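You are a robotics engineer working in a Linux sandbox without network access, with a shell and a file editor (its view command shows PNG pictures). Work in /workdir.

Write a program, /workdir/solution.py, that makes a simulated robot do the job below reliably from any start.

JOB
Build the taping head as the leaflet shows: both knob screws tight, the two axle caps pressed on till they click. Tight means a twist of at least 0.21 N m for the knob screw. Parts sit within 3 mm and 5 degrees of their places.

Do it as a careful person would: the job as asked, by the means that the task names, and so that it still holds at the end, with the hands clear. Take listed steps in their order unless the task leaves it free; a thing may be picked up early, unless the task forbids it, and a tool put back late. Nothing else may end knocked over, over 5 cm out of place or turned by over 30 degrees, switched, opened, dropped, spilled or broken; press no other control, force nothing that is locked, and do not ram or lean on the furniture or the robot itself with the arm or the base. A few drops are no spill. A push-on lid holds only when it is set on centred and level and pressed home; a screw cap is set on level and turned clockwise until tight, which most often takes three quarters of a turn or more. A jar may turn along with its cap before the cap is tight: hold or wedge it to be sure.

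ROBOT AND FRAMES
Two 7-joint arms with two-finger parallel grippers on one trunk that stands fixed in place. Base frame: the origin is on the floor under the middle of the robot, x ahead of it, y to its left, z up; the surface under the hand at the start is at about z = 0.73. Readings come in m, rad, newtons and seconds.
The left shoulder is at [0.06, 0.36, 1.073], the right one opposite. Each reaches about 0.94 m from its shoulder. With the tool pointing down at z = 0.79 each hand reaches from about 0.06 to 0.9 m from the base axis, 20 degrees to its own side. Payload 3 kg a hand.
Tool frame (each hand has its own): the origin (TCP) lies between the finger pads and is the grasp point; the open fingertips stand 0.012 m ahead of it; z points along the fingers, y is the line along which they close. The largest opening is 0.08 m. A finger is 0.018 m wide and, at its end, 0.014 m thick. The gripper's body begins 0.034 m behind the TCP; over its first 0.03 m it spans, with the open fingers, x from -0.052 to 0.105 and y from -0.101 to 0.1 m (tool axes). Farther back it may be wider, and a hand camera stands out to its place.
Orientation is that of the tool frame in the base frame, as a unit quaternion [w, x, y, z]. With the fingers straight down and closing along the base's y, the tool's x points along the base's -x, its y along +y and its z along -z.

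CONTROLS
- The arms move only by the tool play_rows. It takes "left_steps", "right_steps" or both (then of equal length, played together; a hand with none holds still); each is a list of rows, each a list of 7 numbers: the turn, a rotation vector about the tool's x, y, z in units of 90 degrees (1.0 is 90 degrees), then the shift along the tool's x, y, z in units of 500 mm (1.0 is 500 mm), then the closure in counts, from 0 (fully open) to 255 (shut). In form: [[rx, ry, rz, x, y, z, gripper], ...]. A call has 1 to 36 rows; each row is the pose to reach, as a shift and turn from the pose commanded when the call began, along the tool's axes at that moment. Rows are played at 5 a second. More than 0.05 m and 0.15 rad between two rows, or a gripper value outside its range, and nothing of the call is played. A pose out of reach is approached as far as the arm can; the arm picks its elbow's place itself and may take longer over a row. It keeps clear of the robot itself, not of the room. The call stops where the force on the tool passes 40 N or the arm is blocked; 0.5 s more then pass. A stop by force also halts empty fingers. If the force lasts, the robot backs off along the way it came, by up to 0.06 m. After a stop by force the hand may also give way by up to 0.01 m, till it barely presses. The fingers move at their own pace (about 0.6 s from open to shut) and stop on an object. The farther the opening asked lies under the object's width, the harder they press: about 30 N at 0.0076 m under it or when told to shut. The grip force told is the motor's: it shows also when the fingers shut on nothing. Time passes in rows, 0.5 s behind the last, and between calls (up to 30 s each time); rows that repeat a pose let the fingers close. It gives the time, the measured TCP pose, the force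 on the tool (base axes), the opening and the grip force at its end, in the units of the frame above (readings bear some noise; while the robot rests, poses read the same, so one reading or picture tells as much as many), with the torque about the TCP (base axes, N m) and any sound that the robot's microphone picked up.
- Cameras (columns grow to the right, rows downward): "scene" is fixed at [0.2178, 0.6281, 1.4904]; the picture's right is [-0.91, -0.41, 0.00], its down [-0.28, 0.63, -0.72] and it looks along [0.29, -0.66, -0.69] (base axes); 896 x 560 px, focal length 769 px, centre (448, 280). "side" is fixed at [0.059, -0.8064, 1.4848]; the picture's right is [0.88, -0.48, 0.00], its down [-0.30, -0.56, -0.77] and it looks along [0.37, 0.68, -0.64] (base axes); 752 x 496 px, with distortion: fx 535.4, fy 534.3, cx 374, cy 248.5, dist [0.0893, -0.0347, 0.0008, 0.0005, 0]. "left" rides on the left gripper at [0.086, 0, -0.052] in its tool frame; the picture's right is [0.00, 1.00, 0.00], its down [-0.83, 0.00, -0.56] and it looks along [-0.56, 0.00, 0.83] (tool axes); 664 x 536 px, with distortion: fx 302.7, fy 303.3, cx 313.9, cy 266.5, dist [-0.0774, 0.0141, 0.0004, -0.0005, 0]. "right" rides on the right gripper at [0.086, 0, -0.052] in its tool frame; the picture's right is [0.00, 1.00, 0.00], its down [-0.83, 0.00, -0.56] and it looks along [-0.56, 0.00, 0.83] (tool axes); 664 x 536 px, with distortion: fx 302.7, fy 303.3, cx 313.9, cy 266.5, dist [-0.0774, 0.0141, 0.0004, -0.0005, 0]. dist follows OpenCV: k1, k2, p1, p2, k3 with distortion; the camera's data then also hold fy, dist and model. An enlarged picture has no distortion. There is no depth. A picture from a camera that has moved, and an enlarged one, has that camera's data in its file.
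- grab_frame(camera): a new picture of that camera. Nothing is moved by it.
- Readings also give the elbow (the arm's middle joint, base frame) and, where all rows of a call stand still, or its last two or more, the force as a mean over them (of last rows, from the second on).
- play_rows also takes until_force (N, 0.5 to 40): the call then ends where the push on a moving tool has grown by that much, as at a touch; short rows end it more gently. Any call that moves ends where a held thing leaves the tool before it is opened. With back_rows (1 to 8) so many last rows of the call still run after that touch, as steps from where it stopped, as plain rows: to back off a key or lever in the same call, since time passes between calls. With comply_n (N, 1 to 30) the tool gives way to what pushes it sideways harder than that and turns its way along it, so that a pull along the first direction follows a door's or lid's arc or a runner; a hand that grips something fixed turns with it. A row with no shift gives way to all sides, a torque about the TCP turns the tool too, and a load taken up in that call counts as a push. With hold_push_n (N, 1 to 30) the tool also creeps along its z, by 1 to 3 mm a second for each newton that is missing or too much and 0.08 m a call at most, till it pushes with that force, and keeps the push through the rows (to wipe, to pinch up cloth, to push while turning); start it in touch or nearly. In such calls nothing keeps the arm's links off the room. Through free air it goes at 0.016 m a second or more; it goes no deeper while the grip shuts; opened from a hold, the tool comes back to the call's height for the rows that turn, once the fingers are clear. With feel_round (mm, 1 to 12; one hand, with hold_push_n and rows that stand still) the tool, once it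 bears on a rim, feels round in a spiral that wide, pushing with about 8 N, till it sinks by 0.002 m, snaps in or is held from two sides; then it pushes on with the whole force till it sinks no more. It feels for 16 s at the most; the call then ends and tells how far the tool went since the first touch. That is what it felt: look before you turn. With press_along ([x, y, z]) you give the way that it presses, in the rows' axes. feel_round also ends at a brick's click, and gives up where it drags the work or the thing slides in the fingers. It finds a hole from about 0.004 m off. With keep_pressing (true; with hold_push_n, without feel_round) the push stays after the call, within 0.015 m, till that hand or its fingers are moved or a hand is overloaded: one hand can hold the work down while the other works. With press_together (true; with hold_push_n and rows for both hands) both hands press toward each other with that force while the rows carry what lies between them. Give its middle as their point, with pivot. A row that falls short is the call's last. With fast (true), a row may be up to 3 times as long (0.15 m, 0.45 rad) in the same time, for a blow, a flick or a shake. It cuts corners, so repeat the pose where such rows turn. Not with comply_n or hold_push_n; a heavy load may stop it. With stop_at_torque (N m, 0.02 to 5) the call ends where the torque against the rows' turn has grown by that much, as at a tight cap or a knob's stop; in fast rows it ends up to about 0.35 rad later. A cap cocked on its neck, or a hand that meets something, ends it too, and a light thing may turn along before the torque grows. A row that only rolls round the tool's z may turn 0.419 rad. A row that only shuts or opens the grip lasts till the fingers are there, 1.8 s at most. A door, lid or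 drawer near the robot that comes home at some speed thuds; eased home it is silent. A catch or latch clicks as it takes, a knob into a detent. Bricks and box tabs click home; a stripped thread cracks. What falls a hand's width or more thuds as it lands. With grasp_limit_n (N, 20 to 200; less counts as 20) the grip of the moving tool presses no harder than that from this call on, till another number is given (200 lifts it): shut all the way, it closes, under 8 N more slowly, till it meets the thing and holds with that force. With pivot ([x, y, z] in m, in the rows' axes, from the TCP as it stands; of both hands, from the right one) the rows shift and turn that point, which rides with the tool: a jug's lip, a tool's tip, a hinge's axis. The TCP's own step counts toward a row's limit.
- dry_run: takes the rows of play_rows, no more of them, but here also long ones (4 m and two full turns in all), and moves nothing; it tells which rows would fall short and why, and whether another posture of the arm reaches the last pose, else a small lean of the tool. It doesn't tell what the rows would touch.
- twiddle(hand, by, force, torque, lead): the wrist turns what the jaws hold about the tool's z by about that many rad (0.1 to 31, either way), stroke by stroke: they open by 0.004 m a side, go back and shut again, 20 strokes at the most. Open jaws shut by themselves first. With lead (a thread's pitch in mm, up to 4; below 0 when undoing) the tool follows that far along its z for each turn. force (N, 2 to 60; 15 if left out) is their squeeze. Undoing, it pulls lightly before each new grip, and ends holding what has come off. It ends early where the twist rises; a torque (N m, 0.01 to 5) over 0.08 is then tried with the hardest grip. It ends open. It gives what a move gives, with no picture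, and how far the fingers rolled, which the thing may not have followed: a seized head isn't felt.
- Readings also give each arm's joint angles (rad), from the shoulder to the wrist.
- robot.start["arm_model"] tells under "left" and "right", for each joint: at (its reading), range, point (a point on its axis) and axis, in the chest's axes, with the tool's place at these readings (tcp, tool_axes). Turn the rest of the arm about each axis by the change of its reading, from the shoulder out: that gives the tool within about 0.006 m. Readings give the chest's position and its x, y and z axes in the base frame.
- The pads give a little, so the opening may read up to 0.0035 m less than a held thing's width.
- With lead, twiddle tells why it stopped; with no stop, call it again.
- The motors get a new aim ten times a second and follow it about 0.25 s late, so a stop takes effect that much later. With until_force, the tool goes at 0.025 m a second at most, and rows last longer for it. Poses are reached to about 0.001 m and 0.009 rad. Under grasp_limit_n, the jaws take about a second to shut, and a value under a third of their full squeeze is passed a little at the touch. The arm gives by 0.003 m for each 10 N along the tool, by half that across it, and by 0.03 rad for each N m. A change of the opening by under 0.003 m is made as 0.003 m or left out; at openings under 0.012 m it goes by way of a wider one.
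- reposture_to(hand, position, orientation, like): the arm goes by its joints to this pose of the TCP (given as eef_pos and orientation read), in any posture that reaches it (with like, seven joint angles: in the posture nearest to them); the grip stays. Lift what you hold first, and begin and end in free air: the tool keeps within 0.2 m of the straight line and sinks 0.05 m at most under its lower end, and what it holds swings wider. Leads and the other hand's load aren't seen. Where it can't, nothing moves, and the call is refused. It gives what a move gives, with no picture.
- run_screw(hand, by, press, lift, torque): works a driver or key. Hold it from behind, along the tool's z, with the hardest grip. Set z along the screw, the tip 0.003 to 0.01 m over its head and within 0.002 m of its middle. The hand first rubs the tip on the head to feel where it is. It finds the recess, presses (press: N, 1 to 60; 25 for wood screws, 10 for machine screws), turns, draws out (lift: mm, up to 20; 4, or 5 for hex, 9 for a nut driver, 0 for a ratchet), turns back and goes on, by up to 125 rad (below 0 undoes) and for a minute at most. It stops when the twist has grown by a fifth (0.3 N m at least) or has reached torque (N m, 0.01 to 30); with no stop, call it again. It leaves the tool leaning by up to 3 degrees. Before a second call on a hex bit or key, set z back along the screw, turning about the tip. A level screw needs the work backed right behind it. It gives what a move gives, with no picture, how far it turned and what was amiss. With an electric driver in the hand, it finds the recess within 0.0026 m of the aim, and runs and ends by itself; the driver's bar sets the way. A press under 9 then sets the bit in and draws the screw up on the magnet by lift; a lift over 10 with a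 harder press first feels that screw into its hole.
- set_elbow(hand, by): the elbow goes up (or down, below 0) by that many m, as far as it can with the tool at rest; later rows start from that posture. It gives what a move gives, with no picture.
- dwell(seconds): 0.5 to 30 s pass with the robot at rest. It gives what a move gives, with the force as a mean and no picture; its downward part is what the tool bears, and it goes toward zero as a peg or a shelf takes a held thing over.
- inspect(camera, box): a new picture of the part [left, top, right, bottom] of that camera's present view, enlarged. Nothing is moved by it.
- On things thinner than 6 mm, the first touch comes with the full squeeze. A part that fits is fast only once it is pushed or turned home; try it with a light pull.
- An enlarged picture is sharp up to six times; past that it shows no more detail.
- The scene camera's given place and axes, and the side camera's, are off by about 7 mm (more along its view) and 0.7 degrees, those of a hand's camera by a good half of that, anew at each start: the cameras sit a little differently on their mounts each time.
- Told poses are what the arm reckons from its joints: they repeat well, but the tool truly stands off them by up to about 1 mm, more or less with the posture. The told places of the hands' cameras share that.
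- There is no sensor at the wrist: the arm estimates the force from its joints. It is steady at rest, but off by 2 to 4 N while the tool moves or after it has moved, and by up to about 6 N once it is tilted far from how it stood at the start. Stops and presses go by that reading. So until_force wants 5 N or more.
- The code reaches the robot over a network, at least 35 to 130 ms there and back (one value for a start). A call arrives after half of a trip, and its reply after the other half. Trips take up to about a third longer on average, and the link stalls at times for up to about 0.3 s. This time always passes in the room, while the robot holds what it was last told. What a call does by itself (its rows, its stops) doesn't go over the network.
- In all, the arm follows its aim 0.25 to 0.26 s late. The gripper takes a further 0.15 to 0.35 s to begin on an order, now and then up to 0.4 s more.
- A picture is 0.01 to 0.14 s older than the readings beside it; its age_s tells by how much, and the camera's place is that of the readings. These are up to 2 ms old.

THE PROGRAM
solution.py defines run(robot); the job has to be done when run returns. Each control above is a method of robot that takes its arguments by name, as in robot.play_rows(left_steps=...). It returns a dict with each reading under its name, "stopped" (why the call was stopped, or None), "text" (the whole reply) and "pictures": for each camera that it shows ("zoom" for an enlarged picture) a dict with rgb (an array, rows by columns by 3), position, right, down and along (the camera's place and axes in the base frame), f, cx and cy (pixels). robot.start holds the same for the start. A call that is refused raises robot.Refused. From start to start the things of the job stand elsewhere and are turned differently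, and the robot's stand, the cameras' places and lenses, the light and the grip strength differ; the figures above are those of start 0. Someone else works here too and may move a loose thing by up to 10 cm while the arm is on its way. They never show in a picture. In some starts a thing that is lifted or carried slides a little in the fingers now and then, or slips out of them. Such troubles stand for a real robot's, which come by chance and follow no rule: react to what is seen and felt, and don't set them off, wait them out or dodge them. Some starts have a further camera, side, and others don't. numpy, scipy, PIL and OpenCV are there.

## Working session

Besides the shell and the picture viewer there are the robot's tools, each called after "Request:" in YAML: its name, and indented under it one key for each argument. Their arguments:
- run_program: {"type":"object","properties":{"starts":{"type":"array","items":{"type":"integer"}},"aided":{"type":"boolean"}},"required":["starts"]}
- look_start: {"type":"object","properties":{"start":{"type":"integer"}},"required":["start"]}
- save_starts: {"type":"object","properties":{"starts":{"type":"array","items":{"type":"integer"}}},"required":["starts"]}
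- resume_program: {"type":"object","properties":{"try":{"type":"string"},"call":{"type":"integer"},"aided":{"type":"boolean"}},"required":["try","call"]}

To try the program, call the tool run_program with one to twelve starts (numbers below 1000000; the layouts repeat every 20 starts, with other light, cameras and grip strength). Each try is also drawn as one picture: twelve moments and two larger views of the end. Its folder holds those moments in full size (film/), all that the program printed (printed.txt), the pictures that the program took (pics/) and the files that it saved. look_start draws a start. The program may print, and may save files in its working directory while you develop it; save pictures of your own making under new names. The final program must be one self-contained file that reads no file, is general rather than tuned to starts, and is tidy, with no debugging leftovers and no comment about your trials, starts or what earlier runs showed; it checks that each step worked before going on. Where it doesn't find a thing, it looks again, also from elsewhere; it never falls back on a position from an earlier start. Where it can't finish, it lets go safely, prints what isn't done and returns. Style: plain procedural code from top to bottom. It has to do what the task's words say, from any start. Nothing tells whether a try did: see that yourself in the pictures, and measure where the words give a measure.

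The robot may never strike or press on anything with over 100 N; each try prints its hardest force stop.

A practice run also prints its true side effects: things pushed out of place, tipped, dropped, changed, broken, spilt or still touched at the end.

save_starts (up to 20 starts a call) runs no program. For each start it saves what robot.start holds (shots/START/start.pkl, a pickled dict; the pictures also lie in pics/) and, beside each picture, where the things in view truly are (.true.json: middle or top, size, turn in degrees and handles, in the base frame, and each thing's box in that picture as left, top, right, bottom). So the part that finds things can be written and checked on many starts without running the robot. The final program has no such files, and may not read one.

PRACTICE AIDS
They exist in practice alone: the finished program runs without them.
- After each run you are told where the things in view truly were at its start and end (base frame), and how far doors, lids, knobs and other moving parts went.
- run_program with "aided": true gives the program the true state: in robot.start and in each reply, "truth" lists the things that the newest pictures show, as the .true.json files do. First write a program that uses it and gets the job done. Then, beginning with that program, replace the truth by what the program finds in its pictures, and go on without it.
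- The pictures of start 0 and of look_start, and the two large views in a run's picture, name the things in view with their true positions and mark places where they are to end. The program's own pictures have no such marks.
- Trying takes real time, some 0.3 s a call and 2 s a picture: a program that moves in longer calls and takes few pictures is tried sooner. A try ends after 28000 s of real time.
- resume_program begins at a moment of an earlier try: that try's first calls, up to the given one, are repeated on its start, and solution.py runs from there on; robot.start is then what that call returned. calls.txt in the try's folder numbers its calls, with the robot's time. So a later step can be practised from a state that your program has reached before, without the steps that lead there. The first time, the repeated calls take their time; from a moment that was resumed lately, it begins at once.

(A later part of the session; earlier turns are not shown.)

Request:
run_program:
  starts: [184,185,186,187,188,189,190,191,192,193,194,195]

```text
start 184: the program ran to its end; ended at 1008 s after 564 calls; force stops 0; side effects: none; picture: runs/047_start184/film.png
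truly, at the start (base frame, m): head frame middle [0.585, -0.044, 0.778], turned 82.0 degrees; spacer sleeve middle [0.529, 0.116, 0.764], turned 45.0 degrees; spacer sleeve middle [0.397, 0.321, 0.764], turned 113.0 degrees; guide roller middle [0.372, 0.223, 0.763], turned 67.0 degrees; guide roller middle [0.443, -0.155, 0.763], turned -118.0 degrees; guide roller middle [0.527, 0.185, 0.763], turned -168.0 degrees; wiper roller middle [0.608, 0.298, 0.763], turned 139.0 degrees; press roller middle [0.615, 0.217, 0.758], turned -106.0 degrees; flanged bush middle [0.461, 0.155, 0.739], turned -25.0 degrees; flanged bush middle [0.377, 0.108, 0.739], turned -78.0 degrees; tape chute middle [0.453, -0.022, 0.763], turned -51.0 degrees; cover plate middle [0.441, -0.349, 0.746], turned -89.0 degrees; knob screw middle [0.387, -0.168, 0.74], turned 58.0 degrees; knob screw middle [0.673, -0.372, 0.74], turned -39.0 degrees; axle cap middle [0.428, 0.052, 0.738], turned -136.0 degrees; axle cap middle [0.379, -0.056, 0.738], turned -148.0 degrees
truly, at the end (base frame, m): head frame middle [0.584, -0.044, 0.778], turned 82.0 degrees; spacer sleeve middle [0.618, -0.148, 0.777], turned 26.0 degrees; spacer sleeve middle [0.551, 0.059, 0.777], turned 86.0 degrees; guide roller middle [0.582, -0.1, 0.776], turned 48.0 degrees; guide roller middle [0.539, -0.05, 0.776], turned -94.0 degrees; guide roller middle [0.53, -0.125, 0.776], turned 170.0 degrees; wiper roller middle [0.635, 0.041, 0.776], turned 74.0 degrees; press roller middle [0.58, 0.001, 0.777], turned -145.0 degrees; flanged bush middle [0.58, 0.001, 0.752], turned -85.0 degrees; flanged bush middle [0.581, 0.001, 0.801], turned -75.0 degrees; tape chute middle [0.628, -0.053, 0.776], turned 82.0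 degrees; cover plate middle [0.584, -0.044, 0.826], turned 82.0 degrees; knob screw middle [0.551, 0.06, 0.821], turned -176.0 degrees; knob screw middle [0.618, -0.148, 0.821], turned 125.0 degrees; axle cap middle [0.635, 0.041, 0.825], turned -78.0 degrees; axle cap middle [0.581, 0.001, 0.825], turned -151.0 degrees

start 185: the program ran to its end; ended at 1046 s after 604 calls; force stops 0; side effects: none; picture: runs/047_start185/film.png
truly, at the start (base frame, m): head frame middle [0.56, -0.11, 0.778], turned 87.0 degrees; spacer sleeve middle [0.567, 0.215, 0.764], turned -45.0 degrees; spacer sleeve middle [0.472, 0.141, 0.764], turned 78.0 degrees; guide roller middle [0.399, -0.222, 0.763], turned -106.0 degrees; guide roller middle [0.415, -0.133, 0.763], turned -122.0 degrees; guide roller middle [0.548, 0.075, 0.763], turned 122.0 degrees; wiper roller middle [0.543, 0.135, 0.763], turned -56.0 degrees; press roller middle [0.643, 0.054, 0.758], turned 76.0 degrees; flanged bush middle [0.44, 0.249, 0.739], turned -101.0 degrees; flanged bush middle [0.459, 0.076, 0.739], turned -57.0 degrees; tape chute middle [0.538, 0.315, 0.763], turned 135.0 degrees; cover plate middle [0.457, -0.408, 0.746], turned -102.0 degrees; knob screw middle [0.701, -0.243, 0.74], turned 12.0 degrees; knob screw middle [0.706, -0.437, 0.74], turned 77.0 degrees; axle cap middle [0.608, -0.272, 0.738], turned 174.0 degrees; axle cap middle [0.669, -0.475, 0.738], turned 69.0 degrees
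truly, at the end (base frame, m): head frame middle [0.56, -0.11, 0.778], turned 87.0 degrees; spacer sleeve middle [0.517, -0.01, 0.777], turned -61.0 degrees; spacer sleeve middle [0.603, -0.21, 0.777], turned 45.0 degrees; guide roller middle [0.515, -0.12, 0.776], turned -107.0 degrees; guide roller middle [0.563, -0.166, 0.776], turned -88.0 degrees; guide roller middle [0.514, -0.196, 0.776], turned 98.0 degrees; wiper roller middle [0.602, -0.02, 0.776], turned -93.0 degrees; press roller middle [0.552, -0.065, 0.777], turned 52.0 degrees; flanged bush middle [0.552, -0.065, 0.752], turned -75.0 degrees; flanged bush middle [0.552, -0.065, 0.801], turned -57.0 degrees; tape chute middle [0.604, -0.114, 0.776], turned 87.0 degrees; cover plate middle [0.56, -0.11, 0.826], turned 87.0 degrees; knob screw middle [0.603, -0.21, 0.821], turned -150.0 degrees; knob screw middle [0.516, -0.01, 0.821], turned 160.0 degrees; axle cap middle [0.602, -0.02, 0.825], turned 123.0 degrees; axle cap middle [0.552, -0.066, 0.825], turned 147.0 degrees

start 186: the program ran to its end; ended at 1100 s after 605 calls; force stops 0; side effects: none; picture: runs/047_start186/film.png
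truly, at the start (base frame, m): head frame middle [0.408, -0.049, 0.778], turned -90.0 degrees; spacer sleeve middle [0.565, -0.075, 0.764], turned -133.0 degrees; spacer sleeve middle [0.426, 0.397, 0.764], turned -134.0 degrees; guide roller middle [0.509, 0.227, 0.763], turned -2.0 degrees; guide roller middle [0.551, 0.212, 0.763], turned -93.0 degrees; guide roller middle [0.258, -0.03, 0.763], turned 103.0 degrees; wiper roller middle [0.402, 0.127, 0.763], turned 178.0 degrees; press roller middle [0.292, -0.095, 0.758], turned 174.0 degrees; flanged bush middle [0.46, 0.108, 0.739], turned 127.0 degrees; flanged bush middle [0.356, 0.239, 0.739], turned -128.0 degrees; tape chute middle [0.32, 0.127, 0.763], turned -147.0 degrees; cover plate middle [0.287, -0.312, 0.746], turned -90.0 degrees; knob screw middle [0.469, -0.443, 0.74], turned 26.0 degrees; knob screw middle [0.439, -0.191, 0.74], turned -165.0 degrees; axle cap middle [0.224, -0.167, 0.738], turned -47.0 degrees; axle cap middle [0.557, 0.0, 0.738], turned 114.0 degrees
truly, at the end (base frame, m): head frame middle [0.407, -0.049, 0.778], turned -90.0 degrees; spacer sleeve middle [0.456, -0.147, 0.777], turned 124.0 degrees; spacer sleeve middle [0.359, 0.048, 0.777], turned 177.0 degrees; guide roller middle [0.449, 0.039, 0.776], turned -43.0 degrees; guide roller middle [0.451, -0.037, 0.776], turned -144.0 degrees; guide roller middle [0.401, 0.007, 0.776], turned 157.0 degrees; wiper roller middle [0.37, -0.142, 0.776], turned 148.0 degrees; press roller middle [0.418, -0.093, 0.777], turned -89.0 degrees; flanged bush middle [0.418, -0.093, 0.752], turned -180.0 degrees; flanged bush middle [0.417, -0.093, 0.801], turned -179.0 degrees; tape chute middle [0.363, -0.048, 0.776],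 turned -90.0 degrees; cover plate middle [0.407, -0.049, 0.826], turned -90.0 degrees; knob screw middle [0.456, -0.147, 0.821], turned 137.0 degrees; knob screw middle [0.359, 0.049, 0.821], turned -161.0 degrees; axle cap middle [0.37, -0.141, 0.825], turned -21.0 degrees; axle cap middle [0.418, -0.093, 0.825], turned 47.0 degrees

start 187: the program ran to its end; ended at 1088 s after 588 calls; force stops 1, the hardest at 40 N; side effects: none; picture: runs/047_start187/film.png
truly, at the start (base frame, m): head frame middle [0.489, -0.042, 0.778], turned -18.0 degrees; spacer sleeve middle [0.29, 0.155, 0.764], turned 88.0 degrees; spacer sleeve middle [0.503, 0.257, 0.764], turned -4.0 degrees; guide roller middle [0.359, 0.378, 0.763], turned 115.0 degrees; guide roller middle [0.428, 0.204, 0.763], turned 111.0 degrees; guide roller middle [0.342, 0.195, 0.763], turned 99.0 degrees; wiper roller middle [0.573, 0.281, 0.763], turned 48.0 degrees; press roller middle [0.557, 0.115, 0.758], turned 25.0 degrees; flanged bush middle [0.321, -0.072, 0.739], turned -65.0 degrees; flanged bush middle [0.333, 0.144, 0.739], turned -88.0 degrees; tape chute middle [0.403, 0.129, 0.763], turned 129.0 degrees; cover plate middle [0.383, -0.408, 0.746], turned 104.0 degrees; knob screw middle [0.593, -0.286, 0.74], turned 136.0 degrees; knob screw middle [0.591, -0.381, 0.74], turned -160.0 degrees; axle cap middle [0.584, -0.203, 0.738], turned -63.0 degrees; axle cap middle [0.323, -0.177, 0.738], turned 113.0 degrees
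truly, at the end (base frame, m): head frame middle [0.489, -0.043, 0.778], turned -18.0 degrees; spacer sleeve middle [0.597, -0.028, 0.777], turned 120.0 degrees; spacer sleeve middle [0.381, -0.057, 0.777], turned -42.0 degrees; guide roller middle [0.434, -0.031, 0.776], turned 25.0 degrees; guide roller middle [0.419, 0.025, 0.776], turned 99.0 degrees; guide roller middle [0.491, 0.003, 0.776], turned 82.0 degrees; wiper roller middle [0.564, -0.108, 0.776], turned 18.0 degrees; press roller middle [0.533, -0.047, 0.777], turned -10.0 degrees; flanged bush middle [0.533, -0.047, 0.752], turned -18.0 degrees; flanged bush middle [0.533, -0.047, 0.801], turned -40.0 degrees; tape chute middle [0.473, -0.084, 0.776], turned -18.0 degrees; cover plate middle [0.489, -0.043, 0.826], turned -18.0 degrees; knob screw middle [0.597, -0.028, 0.821], turned 131.0 degrees; knob screw middle [0.38, -0.058, 0.821], turned -1.0 degrees; axle cap middle [0.534, -0.047, 0.825], turned -168.0 degrees; axle cap middle [0.564, -0.107, 0.825], turned 110.0 degrees

start 188: the program ran to its end; ended at 1326 s after 732 calls; force stops 0; side effects: none; picture: runs/047_start188/film.png
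truly, at the start (base frame, m): head frame middle [0.382, -0.18, 0.778], turned -87.0 degrees; spacer sleeve middle [0.466, 0.079, 0.764], turned -73.0 degrees; spacer sleeve middle [0.516, 0.026, 0.764], turned -171.0 degrees; guide roller middle [0.51, -0.26, 0.763], turned 22.0 degrees; guide roller middle [0.598, 0.15, 0.763], turned -156.0 degrees; guide roller middle [0.529, -0.159, 0.763], turned -42.0 degrees; wiper roller middle [0.32, 0.221, 0.763], turned 1.0 degrees; press roller middle [0.306, 0.037, 0.758], turned 2.0 degrees; flanged bush middle [0.435, 0.014, 0.739], turned 37.0 degrees; flanged bush middle [0.241, 0.115, 0.739], turned -81.0 degrees; tape chute middle [0.269, -0.037, 0.763], turned 79.0 degrees; cover plate middle [0.307, -0.54, 0.746], turned 94.0 degrees; knob screw middle [0.423, -0.471, 0.74], turned -13.0 degrees; knob screw middle [0.555, -0.474, 0.74], turned -76.0 degrees; axle cap middle [0.522, -0.404, 0.738], turned 39.0 degrees; axle cap middle [0.277, -0.219, 0.738], turned 115.0 degrees
truly, at the end (base frame, m): head frame middle [0.378, -0.18, 0.778], turned -86.0 degrees; spacer sleeve middle [0.323, -0.086, 0.777], turned -86.0 degrees; spacer sleeve middle [0.433, -0.275, 0.777], turned -158.0 degrees; guide roller middle [0.369, -0.125, 0.776], turned 82.0 degrees; guide roller middle [0.414, -0.09, 0.776], turned 171.0 degrees; guide roller middle [0.421, -0.166, 0.776], turned -16.0 degrees; wiper roller middle [0.347, -0.274, 0.776], turned -102.0 degrees; press roller middle [0.391, -0.223, 0.777], turned 17.0 degrees; flanged bush middle [0.391, -0.223, 0.752], turned 73.0 degrees; flanged bush middle [0.391, -0.223, 0.801], turned -126.0 degrees; tape chute middle [0.334, -0.181, 0.776], turned -86.0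 degrees; cover plate middle [0.378, -0.181, 0.826], turned -86.0 degrees; knob screw middle [0.323, -0.086, 0.821], turned 125.0 degrees; knob screw middle [0.433, -0.275, 0.821], turned 75.0 degrees; axle cap middle [0.347, -0.275, 0.825], turned 68.0 degrees; axle cap middle [0.391, -0.224, 0.825], turned -163.0 degrees

start 189: the program ran to its end; ended at 1023 s after 593 calls; force stops 0; side effects: none; picture: runs/047_start189/film.png
truly, at the start (base frame, m): head frame middle [0.577, -0.087, 0.778], turned -81.0 degrees; spacer sleeve middle [0.601, 0.127, 0.764], turned 52.0 degrees; spacer sleeve middle [0.339, 0.028, 0.764], turned -180.0 degrees; guide roller middle [0.329, 0.173, 0.763], turned -75.0 degrees; guide roller middle [0.461, 0.033, 0.763], turned 83.0 degrees; guide roller middle [0.512, 0.186, 0.763], turned -81.0 degrees; wiper roller middle [0.5, 0.099, 0.763], turned 162.0 degrees; press roller middle [0.381, 0.29, 0.758], turned 44.0 degrees; flanged bush middle [0.403, -0.05, 0.739], turned -73.0 degrees; flanged bush middle [0.384, 0.144, 0.739], turned -104.0 degrees; tape chute middle [0.389, -0.152, 0.763], turned 90.0 degrees; cover plate middle [0.419, -0.411, 0.746], turned -107.0 degrees; knob screw middle [0.602, -0.256, 0.74], turned 107.0 degrees; knob screw middle [0.6, -0.519, 0.74], turned -16.0 degrees; axle cap middle [0.372, -0.23, 0.738], turned -45.0 degrees; axle cap middle [0.648, -0.361, 0.738], turned -118.0 degrees
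truly, at the end (base frame, m): head frame middle [0.576, -0.088, 0.778], turned -81.0 degrees; spacer sleeve middle [0.64, -0.177, 0.777], turned 52.0 degrees; spacer sleeve middle [0.513, 0.001, 0.777], turned 168.0 degrees; guide roller middle [0.561, -0.034, 0.776], turned -78.0 degrees; guide roller middle [0.618, -0.069, 0.776], turned 66.0 degrees; guide roller middle [0.603, 0.006, 0.776], turned -95.0 degrees; wiper roller middle [0.554, -0.184, 0.776], turned 154.0 degrees; press roller middle [0.594, -0.129, 0.777], turned -70.0 degrees; flanged bush middle [0.593, -0.13, 0.752], turned -64.0 degrees; flanged bush middle [0.593, -0.129, 0.801], turned 178.0 degrees; tape chute middle [0.531, -0.093, 0.776], turned -81.0 degrees; cover plate middle [0.576, -0.088, 0.826], turned -81.0 degrees; knob screw middle [0.513, 0.001, 0.821], turned 97.0 degrees; knob screw middle [0.639, -0.177, 0.821], turned 136.0 degrees; axle cap middle [0.554, -0.185, 0.825], turned -54.0 degrees; axle cap middle [0.593, -0.129, 0.825], turned -81.0 degrees

start 190: the program ran to its end; ended at 1509 s after 862 calls; force stops 0; side effects: none; picture: runs/047_start190/film.png
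truly, at the start (base frame, m): head frame middle [0.423, -0.146, 0.778], turned -85.0 degrees; spacer sleeve middle [0.378, 0.161, 0.764], turned 172.0 degrees; spacer sleeve middle [0.514, 0.077, 0.764], turned 46.0 degrees; guide roller middle [0.44, 0.031, 0.763], turned 13.0 degrees; guide roller middle [0.577, -0.003, 0.763], turned 96.0 degrees; guide roller middle [0.316, 0.173, 0.763], turned 40.0 degrees; wiper roller middle [0.372, 0.027, 0.763], turned -32.0 degrees; press roller middle [0.47, 0.158, 0.758], turned 115.0 degrees; flanged bush middle [0.279, -0.158, 0.739], turned -159.0 degrees; flanged bush middle [0.312, 0.014, 0.739], turned -56.0 degrees; tape chute middle [0.496, 0.239, 0.763], turned -143.0 degrees; cover plate middle [0.347, -0.42, 0.746], turned -90.0 degrees; knob screw middle [0.551, -0.212, 0.74], turned -158.0 degrees; knob screw middle [0.488, -0.336, 0.74], turned 124.0 degrees; axle cap middle [0.615, -0.441, 0.738], turned -12.0 degrees; axle cap middle [0.603, -0.38, 0.738], turned -36.0 degrees
truly, at the end (base frame, m): head frame middle [0.423, -0.148, 0.778], turned -84.0 degrees; spacer sleeve middle [0.366, -0.056, 0.777], turned 154.0 degrees; spacer sleeve middle [0.481, -0.241, 0.777], turned 30.0 degrees; guide roller middle [0.465, -0.132, 0.776], turned 39.0 degrees; guide roller middle [0.456, -0.056, 0.776], turned 135.0 degrees; guide roller middle [0.412, -0.093, 0.776], turned -43.0 degrees; wiper roller middle [0.394, -0.243, 0.776], turned -47.0 degrees; press roller middle [0.438, -0.191, 0.777], turned 96.0 degrees; flanged bush middle [0.438, -0.191, 0.752], turned -146.0 degrees; flanged bush middle [0.437, -0.191, 0.801], turned 85.0 degrees; tape chute middle [0.379, -0.151, 0.776], turned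 -84.0 degrees; cover plate middle [0.423, -0.148, 0.826], turned -84.0 degrees; knob screw middle [0.366, -0.055, 0.821], turned 12.0 degrees; knob screw middle [0.48, -0.241, 0.821], turned 144.0 degrees; axle cap middle [0.437, -0.191, 0.825], turned 33.0 degrees; axle cap middle [0.394, -0.243, 0.825], turned -36.0 degrees

start 191: the program ran to its end; ended at 1069 s after 594 calls; force stops 0; side effects: none; picture: runs/047_start191/film.png
truly, at the start (base frame, m): head frame middle [0.503, -0.069, 0.778], turned 90.0 degrees; spacer sleeve middle [0.639, 0.373, 0.764], turned -95.0 degrees; spacer sleeve middle [0.674, 0.198, 0.764], turned 110.0 degrees; guide roller middle [0.596, 0.14, 0.763], turned 13.0 degrees; guide roller middle [0.423, 0.263, 0.763], turned -63.0 degrees; guide roller middle [0.697, 0.252, 0.763], turned 146.0 degrees; wiper roller middle [0.654, -0.026, 0.763], turned -62.0 degrees; press roller middle [0.407, 0.318, 0.758], turned 179.0 degrees; flanged bush middle [0.383, -0.019, 0.739], turned 6.0 degrees; flanged bush middle [0.474, 0.093, 0.739], turned -76.0 degrees; tape chute middle [0.378, 0.047, 0.763], turned -40.0 degrees; cover plate middle [0.411, -0.368, 0.746], turned -95.0 degrees; knob screw middle [0.641, -0.146, 0.74], turned -13.0 degrees; knob screw middle [0.414, -0.126, 0.74], turned 5.0 degrees; axle cap middle [0.659, -0.303, 0.738], turned 40.0 degrees; axle cap middle [0.673, -0.439, 0.738], turned -34.0 degrees
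truly, at the end (base frame, m): head frame middle [0.503, -0.069, 0.778], turned 90.0 degrees; spacer sleeve middle [0.551, -0.166, 0.777], turned -153.0 degrees; spacer sleeve middle [0.455, 0.029, 0.777], turned 87.0 degrees; guide roller middle [0.461, -0.157, 0.776], turned -19.0 degrees; guide roller middle [0.459, -0.081, 0.776], turned -92.0 degrees; guide roller middle [0.509, -0.125, 0.776], turned 130.0 degrees; wiper roller middle [0.54, 0.023, 0.776], turned -134.0 degrees; press roller middle [0.493, -0.025, 0.777], turned 137.0 degrees; flanged bush middle [0.493, -0.025, 0.752], turned 47.0 degrees; flanged bush middle [0.493, -0.025, 0.801], turned -78.0 degrees; tape chute middle [0.547, -0.071, 0.776], turned 90.0 degrees; cover plate middle [0.503, -0.069, 0.826], turned 90.0 degrees; knob screw middle [0.455, 0.029, 0.821], turned 163.0 degrees; knob screw middle [0.551, -0.167, 0.821], turned -68.0 degrees; axle cap middle [0.541, 0.023, 0.825], turned 115.0 degrees; axle cap middle [0.493, -0.025, 0.825], turned 12.0 degrees

start 192: the program ran to its end; ended at 1086 s after 611 calls; force stops 0; side effects: none; picture: runs/047_start192/film.png
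truly, at the start (base frame, m): head frame middle [0.528, -0.037, 0.778], turned -89.0 degrees; spacer sleeve middle [0.393, 0.146, 0.764], turned 116.0 degrees; spacer sleeve middle [0.502, 0.215, 0.764], turned 82.0 degrees; guide roller middle [0.394, -0.003, 0.763], turned 79.0 degrees; guide roller middle [0.673, -0.055, 0.763], turned -41.0 degrees; guide roller middle [0.459, 0.377, 0.763], turned 107.0 degrees; wiper roller middle [0.426, 0.047, 0.763], turned -89.0 degrees; press roller middle [0.619, 0.251, 0.758], turned 103.0 degrees; flanged bush middle [0.783, 0.254, 0.739], turned -178.0 degrees; flanged bush middle [0.432, 0.214, 0.739], turned -90.0 degrees; tape chute middle [0.553, 0.169, 0.763], turned 2.0 degrees; cover plate middle [0.509, -0.305, 0.746], turned -90.0 degrees; knob screw middle [0.664, -0.171, 0.74], turned -69.0 degrees; knob screw middle [0.654, -0.406, 0.74], turned 39.0 degrees; axle cap middle [0.391, -0.206, 0.738], turned 57.0 degrees; axle cap middle [0.407, -0.16, 0.738], turned 34.0 degrees
truly, at the end (base frame, m): head frame middle [0.527, -0.037, 0.778], turned -88.0 degrees; spacer sleeve middle [0.477, 0.059, 0.777], turned 104.0 degrees; spacer sleeve middle [0.578, -0.133, 0.777], turned 61.0 degrees; guide roller middle [0.571, -0.024, 0.776], turned 152.0 degrees; guide roller middle [0.52, 0.019, 0.776], turned 3.0 degrees; guide roller middle [0.567, 0.052, 0.776], turned 74.0 degrees; wiper roller middle [0.492, -0.13, 0.776], turned -31.0 degrees; press roller middle [0.538, -0.081, 0.777], turned 69.0 degrees; flanged bush middle [0.538, -0.081, 0.752], turned 134.0 degrees; flanged bush middle [0.538, -0.081, 0.801], turned -60.0 degrees; tape chute middle [0.483, -0.037, 0.776], turned -88.0 degrees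; cover plate middle [0.528, -0.038, 0.826], turned -88.0 degrees; knob screw middle [0.477, 0.06, 0.821], turned -97.0 degrees; knob screw middle [0.578, -0.134, 0.821], turned 95.0 degrees; axle cap middle [0.538, -0.081, 0.825], turned 59.0 degrees; axle cap middle [0.492, -0.13, 0.825], turned 47.0 degrees

start 193: the program ran to its end; ended at 1200 s after 654 calls; force stops 0; side effects: none; picture: runs/047_start193/film.png
truly, at the start (base frame, m): head frame middle [0.571, 0.061, 0.778], turned -76.0 degrees; spacer sleeve middle [0.367, 0.326, 0.764], turned -62.0 degrees; spacer sleeve middle [0.608, 0.432, 0.764], turned 16.0 degrees; guide roller middle [0.348, 0.003, 0.763], turned -87.0 degrees; guide roller middle [0.405, 0.394, 0.763], turned -152.0 degrees; guide roller middle [0.449, 0.22, 0.763], turned -150.0 degrees; wiper roller middle [0.527, 0.262, 0.763], turned 136.0 degrees; press roller middle [0.429, 0.132, 0.758], turned 148.0 degrees; flanged bush middle [0.36, 0.064, 0.739], turned 159.0 degrees; flanged bush middle [0.376, 0.236, 0.739], turned -113.0 degrees; tape chute middle [0.442, 0.325, 0.763], turned 125.0 degrees; cover plate middle [0.411, -0.251, 0.746], turned 97.0 degrees; knob screw middle [0.609, -0.279, 0.74], turned -142.0 degrees; knob screw middle [0.524, -0.13, 0.74], turned 75.0 degrees; axle cap middle [0.605, -0.199, 0.738], turned -158.0 degrees; axle cap middle [0.599, -0.148, 0.738], turned -91.0 degrees
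truly, at the end (base frame, m): head frame middle [0.571, 0.061, 0.778], turned -76.0 degrees; spacer sleeve middle [0.641, -0.023, 0.777], turned -161.0 degrees; spacer sleeve middle [0.5, 0.144, 0.777], turned -12.0 degrees; guide roller middle [0.59, 0.156, 0.776], turned -69.0 degrees; guide roller middle [0.551, 0.113, 0.776], turned 168.0 degrees; guide roller middle [0.611, 0.083, 0.776], turned -154.0 degrees; wiper roller middle [0.556, -0.038, 0.776], turned 113.0 degrees; press roller middle [0.592, 0.02, 0.777], turned -122.0 degrees; flanged bush middle [0.591, 0.02, 0.752], turned -163.0 degrees; flanged bush middle [0.591, 0.02, 0.801], turned -23.0 degrees; tape chute middle [0.527, 0.052, 0.776], turned -76.0 degrees; cover plate middle [0.57, 0.061, 0.826], turned -76.0 degrees; knob screw middle [0.5, 0.144, 0.821], turned -12.0 degrees; knob screw middle [0.641, -0.023, 0.821], turned -36.0 degrees; axle cap middle [0.591, 0.02, 0.825], turned -138.0 degrees; axle cap middle [0.556, -0.038, 0.825], turned -75.0 degrees

start 194: the program ran to its end; ended at 1113 s after 615 calls; force stops 1, the hardest at 40 N; side effects: none; picture: runs/047_start194/film.png
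truly, at the start (base frame, m): head frame middle [0.549, -0.153, 0.778], turned -91.0 degrees; spacer sleeve middle [0.406, 0.277, 0.764], turned -140.0 degrees; spacer sleeve middle [0.513, 0.231, 0.764], turned 170.0 degrees; guide roller middle [0.451, 0.114, 0.763], turned 47.0 degrees; guide roller middle [0.386, -0.075, 0.763], turned -30.0 degrees; guide roller middle [0.584, 0.0, 0.763], turned -22.0 degrees; wiper roller middle [0.397, 0.174, 0.763], turned 29.0 degrees; press roller middle [0.585, 0.231, 0.758], turned -102.0 degrees; flanged bush middle [0.438, -0.125, 0.739], turned 61.0 degrees; flanged bush middle [0.492, 0.173, 0.739], turned -86.0 degrees; tape chute middle [0.589, 0.064, 0.763], turned 32.0 degrees; cover plate middle [0.461, -0.437, 0.746], turned 94.0 degrees; knob screw middle [0.398, -0.216, 0.74], turned 86.0 degrees; knob screw middle [0.652, -0.574, 0.74], turned -43.0 degrees; axle cap middle [0.435, -0.274, 0.738], turned 22.0 degrees; axle cap middle [0.643, -0.186, 0.738], turned -52.0 degrees
truly, at the end (base frame, m): head frame middle [0.548, -0.153, 0.778], turned -90.0 degrees; spacer sleeve middle [0.595, -0.251, 0.777], turned -175.0 degrees; spacer sleeve middle [0.5, -0.055, 0.777], turned 145.0 degrees; guide roller middle [0.591, -0.065, 0.776], turned 39.0 degrees; guide roller middle [0.592, -0.141, 0.776], turned -14.0 degrees; guide roller middle [0.543, -0.097, 0.776], turned 12.0 degrees; wiper roller middle [0.51, -0.245, 0.776], turned -10.0 degrees; press roller middle [0.558, -0.197, 0.777], turned 145.0 degrees; flanged bush middle [0.558, -0.197, 0.752], turned 5.0 degrees; flanged bush middle [0.558, -0.197, 0.801], turned -24.0 degrees; tape chute middle [0.503, -0.151, 0.776], turned -90.0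 degrees; cover plate middle [0.548, -0.153, 0.826], turned -90.0 degrees; knob screw middle [0.501, -0.054, 0.821], turned 122.0 degrees; knob screw middle [0.596, -0.251, 0.821], turned -49.0 degrees; axle cap middle [0.558, -0.197, 0.825], turned 23.0 degrees; axle cap middle [0.51, -0.245, 0.825], turned 26.0 degrees

start 195: the program ran to its end; ended at 1255 s after 763 calls; force stops 0; side effects: none; picture: runs/047_start195/film.png
truly, at the start (base frame, m): head frame middle [0.391, 0.03, 0.778], turned -178.0 degrees; spacer sleeve middle [0.295, 0.175, 0.764], turned 88.0 degrees; spacer sleeve middle [0.499, 0.219, 0.764], turned 91.0 degrees; guide roller middle [0.259, -0.131, 0.763], turned -91.0 degrees; guide roller middle [0.248, 0.268, 0.763], turned -49.0 degrees; guide roller middle [0.402, 0.195, 0.763], turned 103.0 degrees; wiper roller middle [0.53, 0.317, 0.763], turned 53.0 degrees; press roller middle [0.361, 0.421, 0.758], turned 136.0 degrees; flanged bush middle [0.429, -0.111, 0.739], turned 132.0 degrees; flanged bush middle [0.353, 0.147, 0.739], turned -69.0 degrees; tape chute middle [0.655, 0.266, 0.763], turned 81.0 degrees; cover plate middle [0.317, -0.286, 0.746], turned -93.0 degrees; knob screw middle [0.575, -0.31, 0.74], turned 64.0 degrees; knob screw middle [0.554, -0.268, 0.74], turned -17.0 degrees; axle cap middle [0.452, -0.16, 0.738], turned -174.0 degrees; axle cap middle [0.306, -0.134, 0.738], turned 113.0 degrees
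truly, at the end (base frame, m): head frame middle [0.391, 0.029, 0.778], turned -178.0 degrees; spacer sleeve middle [0.294, -0.022, 0.777], turned 28.0 degrees; spacer sleeve middle [0.487, 0.08, 0.777], turned 77.0 degrees; guide roller middle [0.404, -0.014, 0.776], turned -62.0 degrees; guide roller middle [0.447, 0.037, 0.776], turned -96.0 degrees; guide roller middle [0.48, -0.01, 0.776], turned 81.0 degrees; wiper roller middle [0.298, 0.064, 0.776], turned -19.0 degrees; press roller middle [0.347, 0.017, 0.777], turned 69.0 degrees; flanged bush middle [0.347, 0.017, 0.752], turned -151.0 degrees; flanged bush middle [0.347, 0.017, 0.801], turned -85.0 degrees; tape chute middle [0.391, 0.073, 0.776], turned -178.0 degrees; cover plate middle [0.391, 0.029, 0.826], turned -178.0 degrees; knob screw middle [0.295, -0.023, 0.821], turned -179.0 degrees; knob screw middle [0.487, 0.081, 0.821], turned 155.0 degrees; axle cap middle [0.347, 0.017, 0.825], turned 176.0 degrees; axle cap middle [0.298, 0.064, 0.825], turned 134.0 degrees
```

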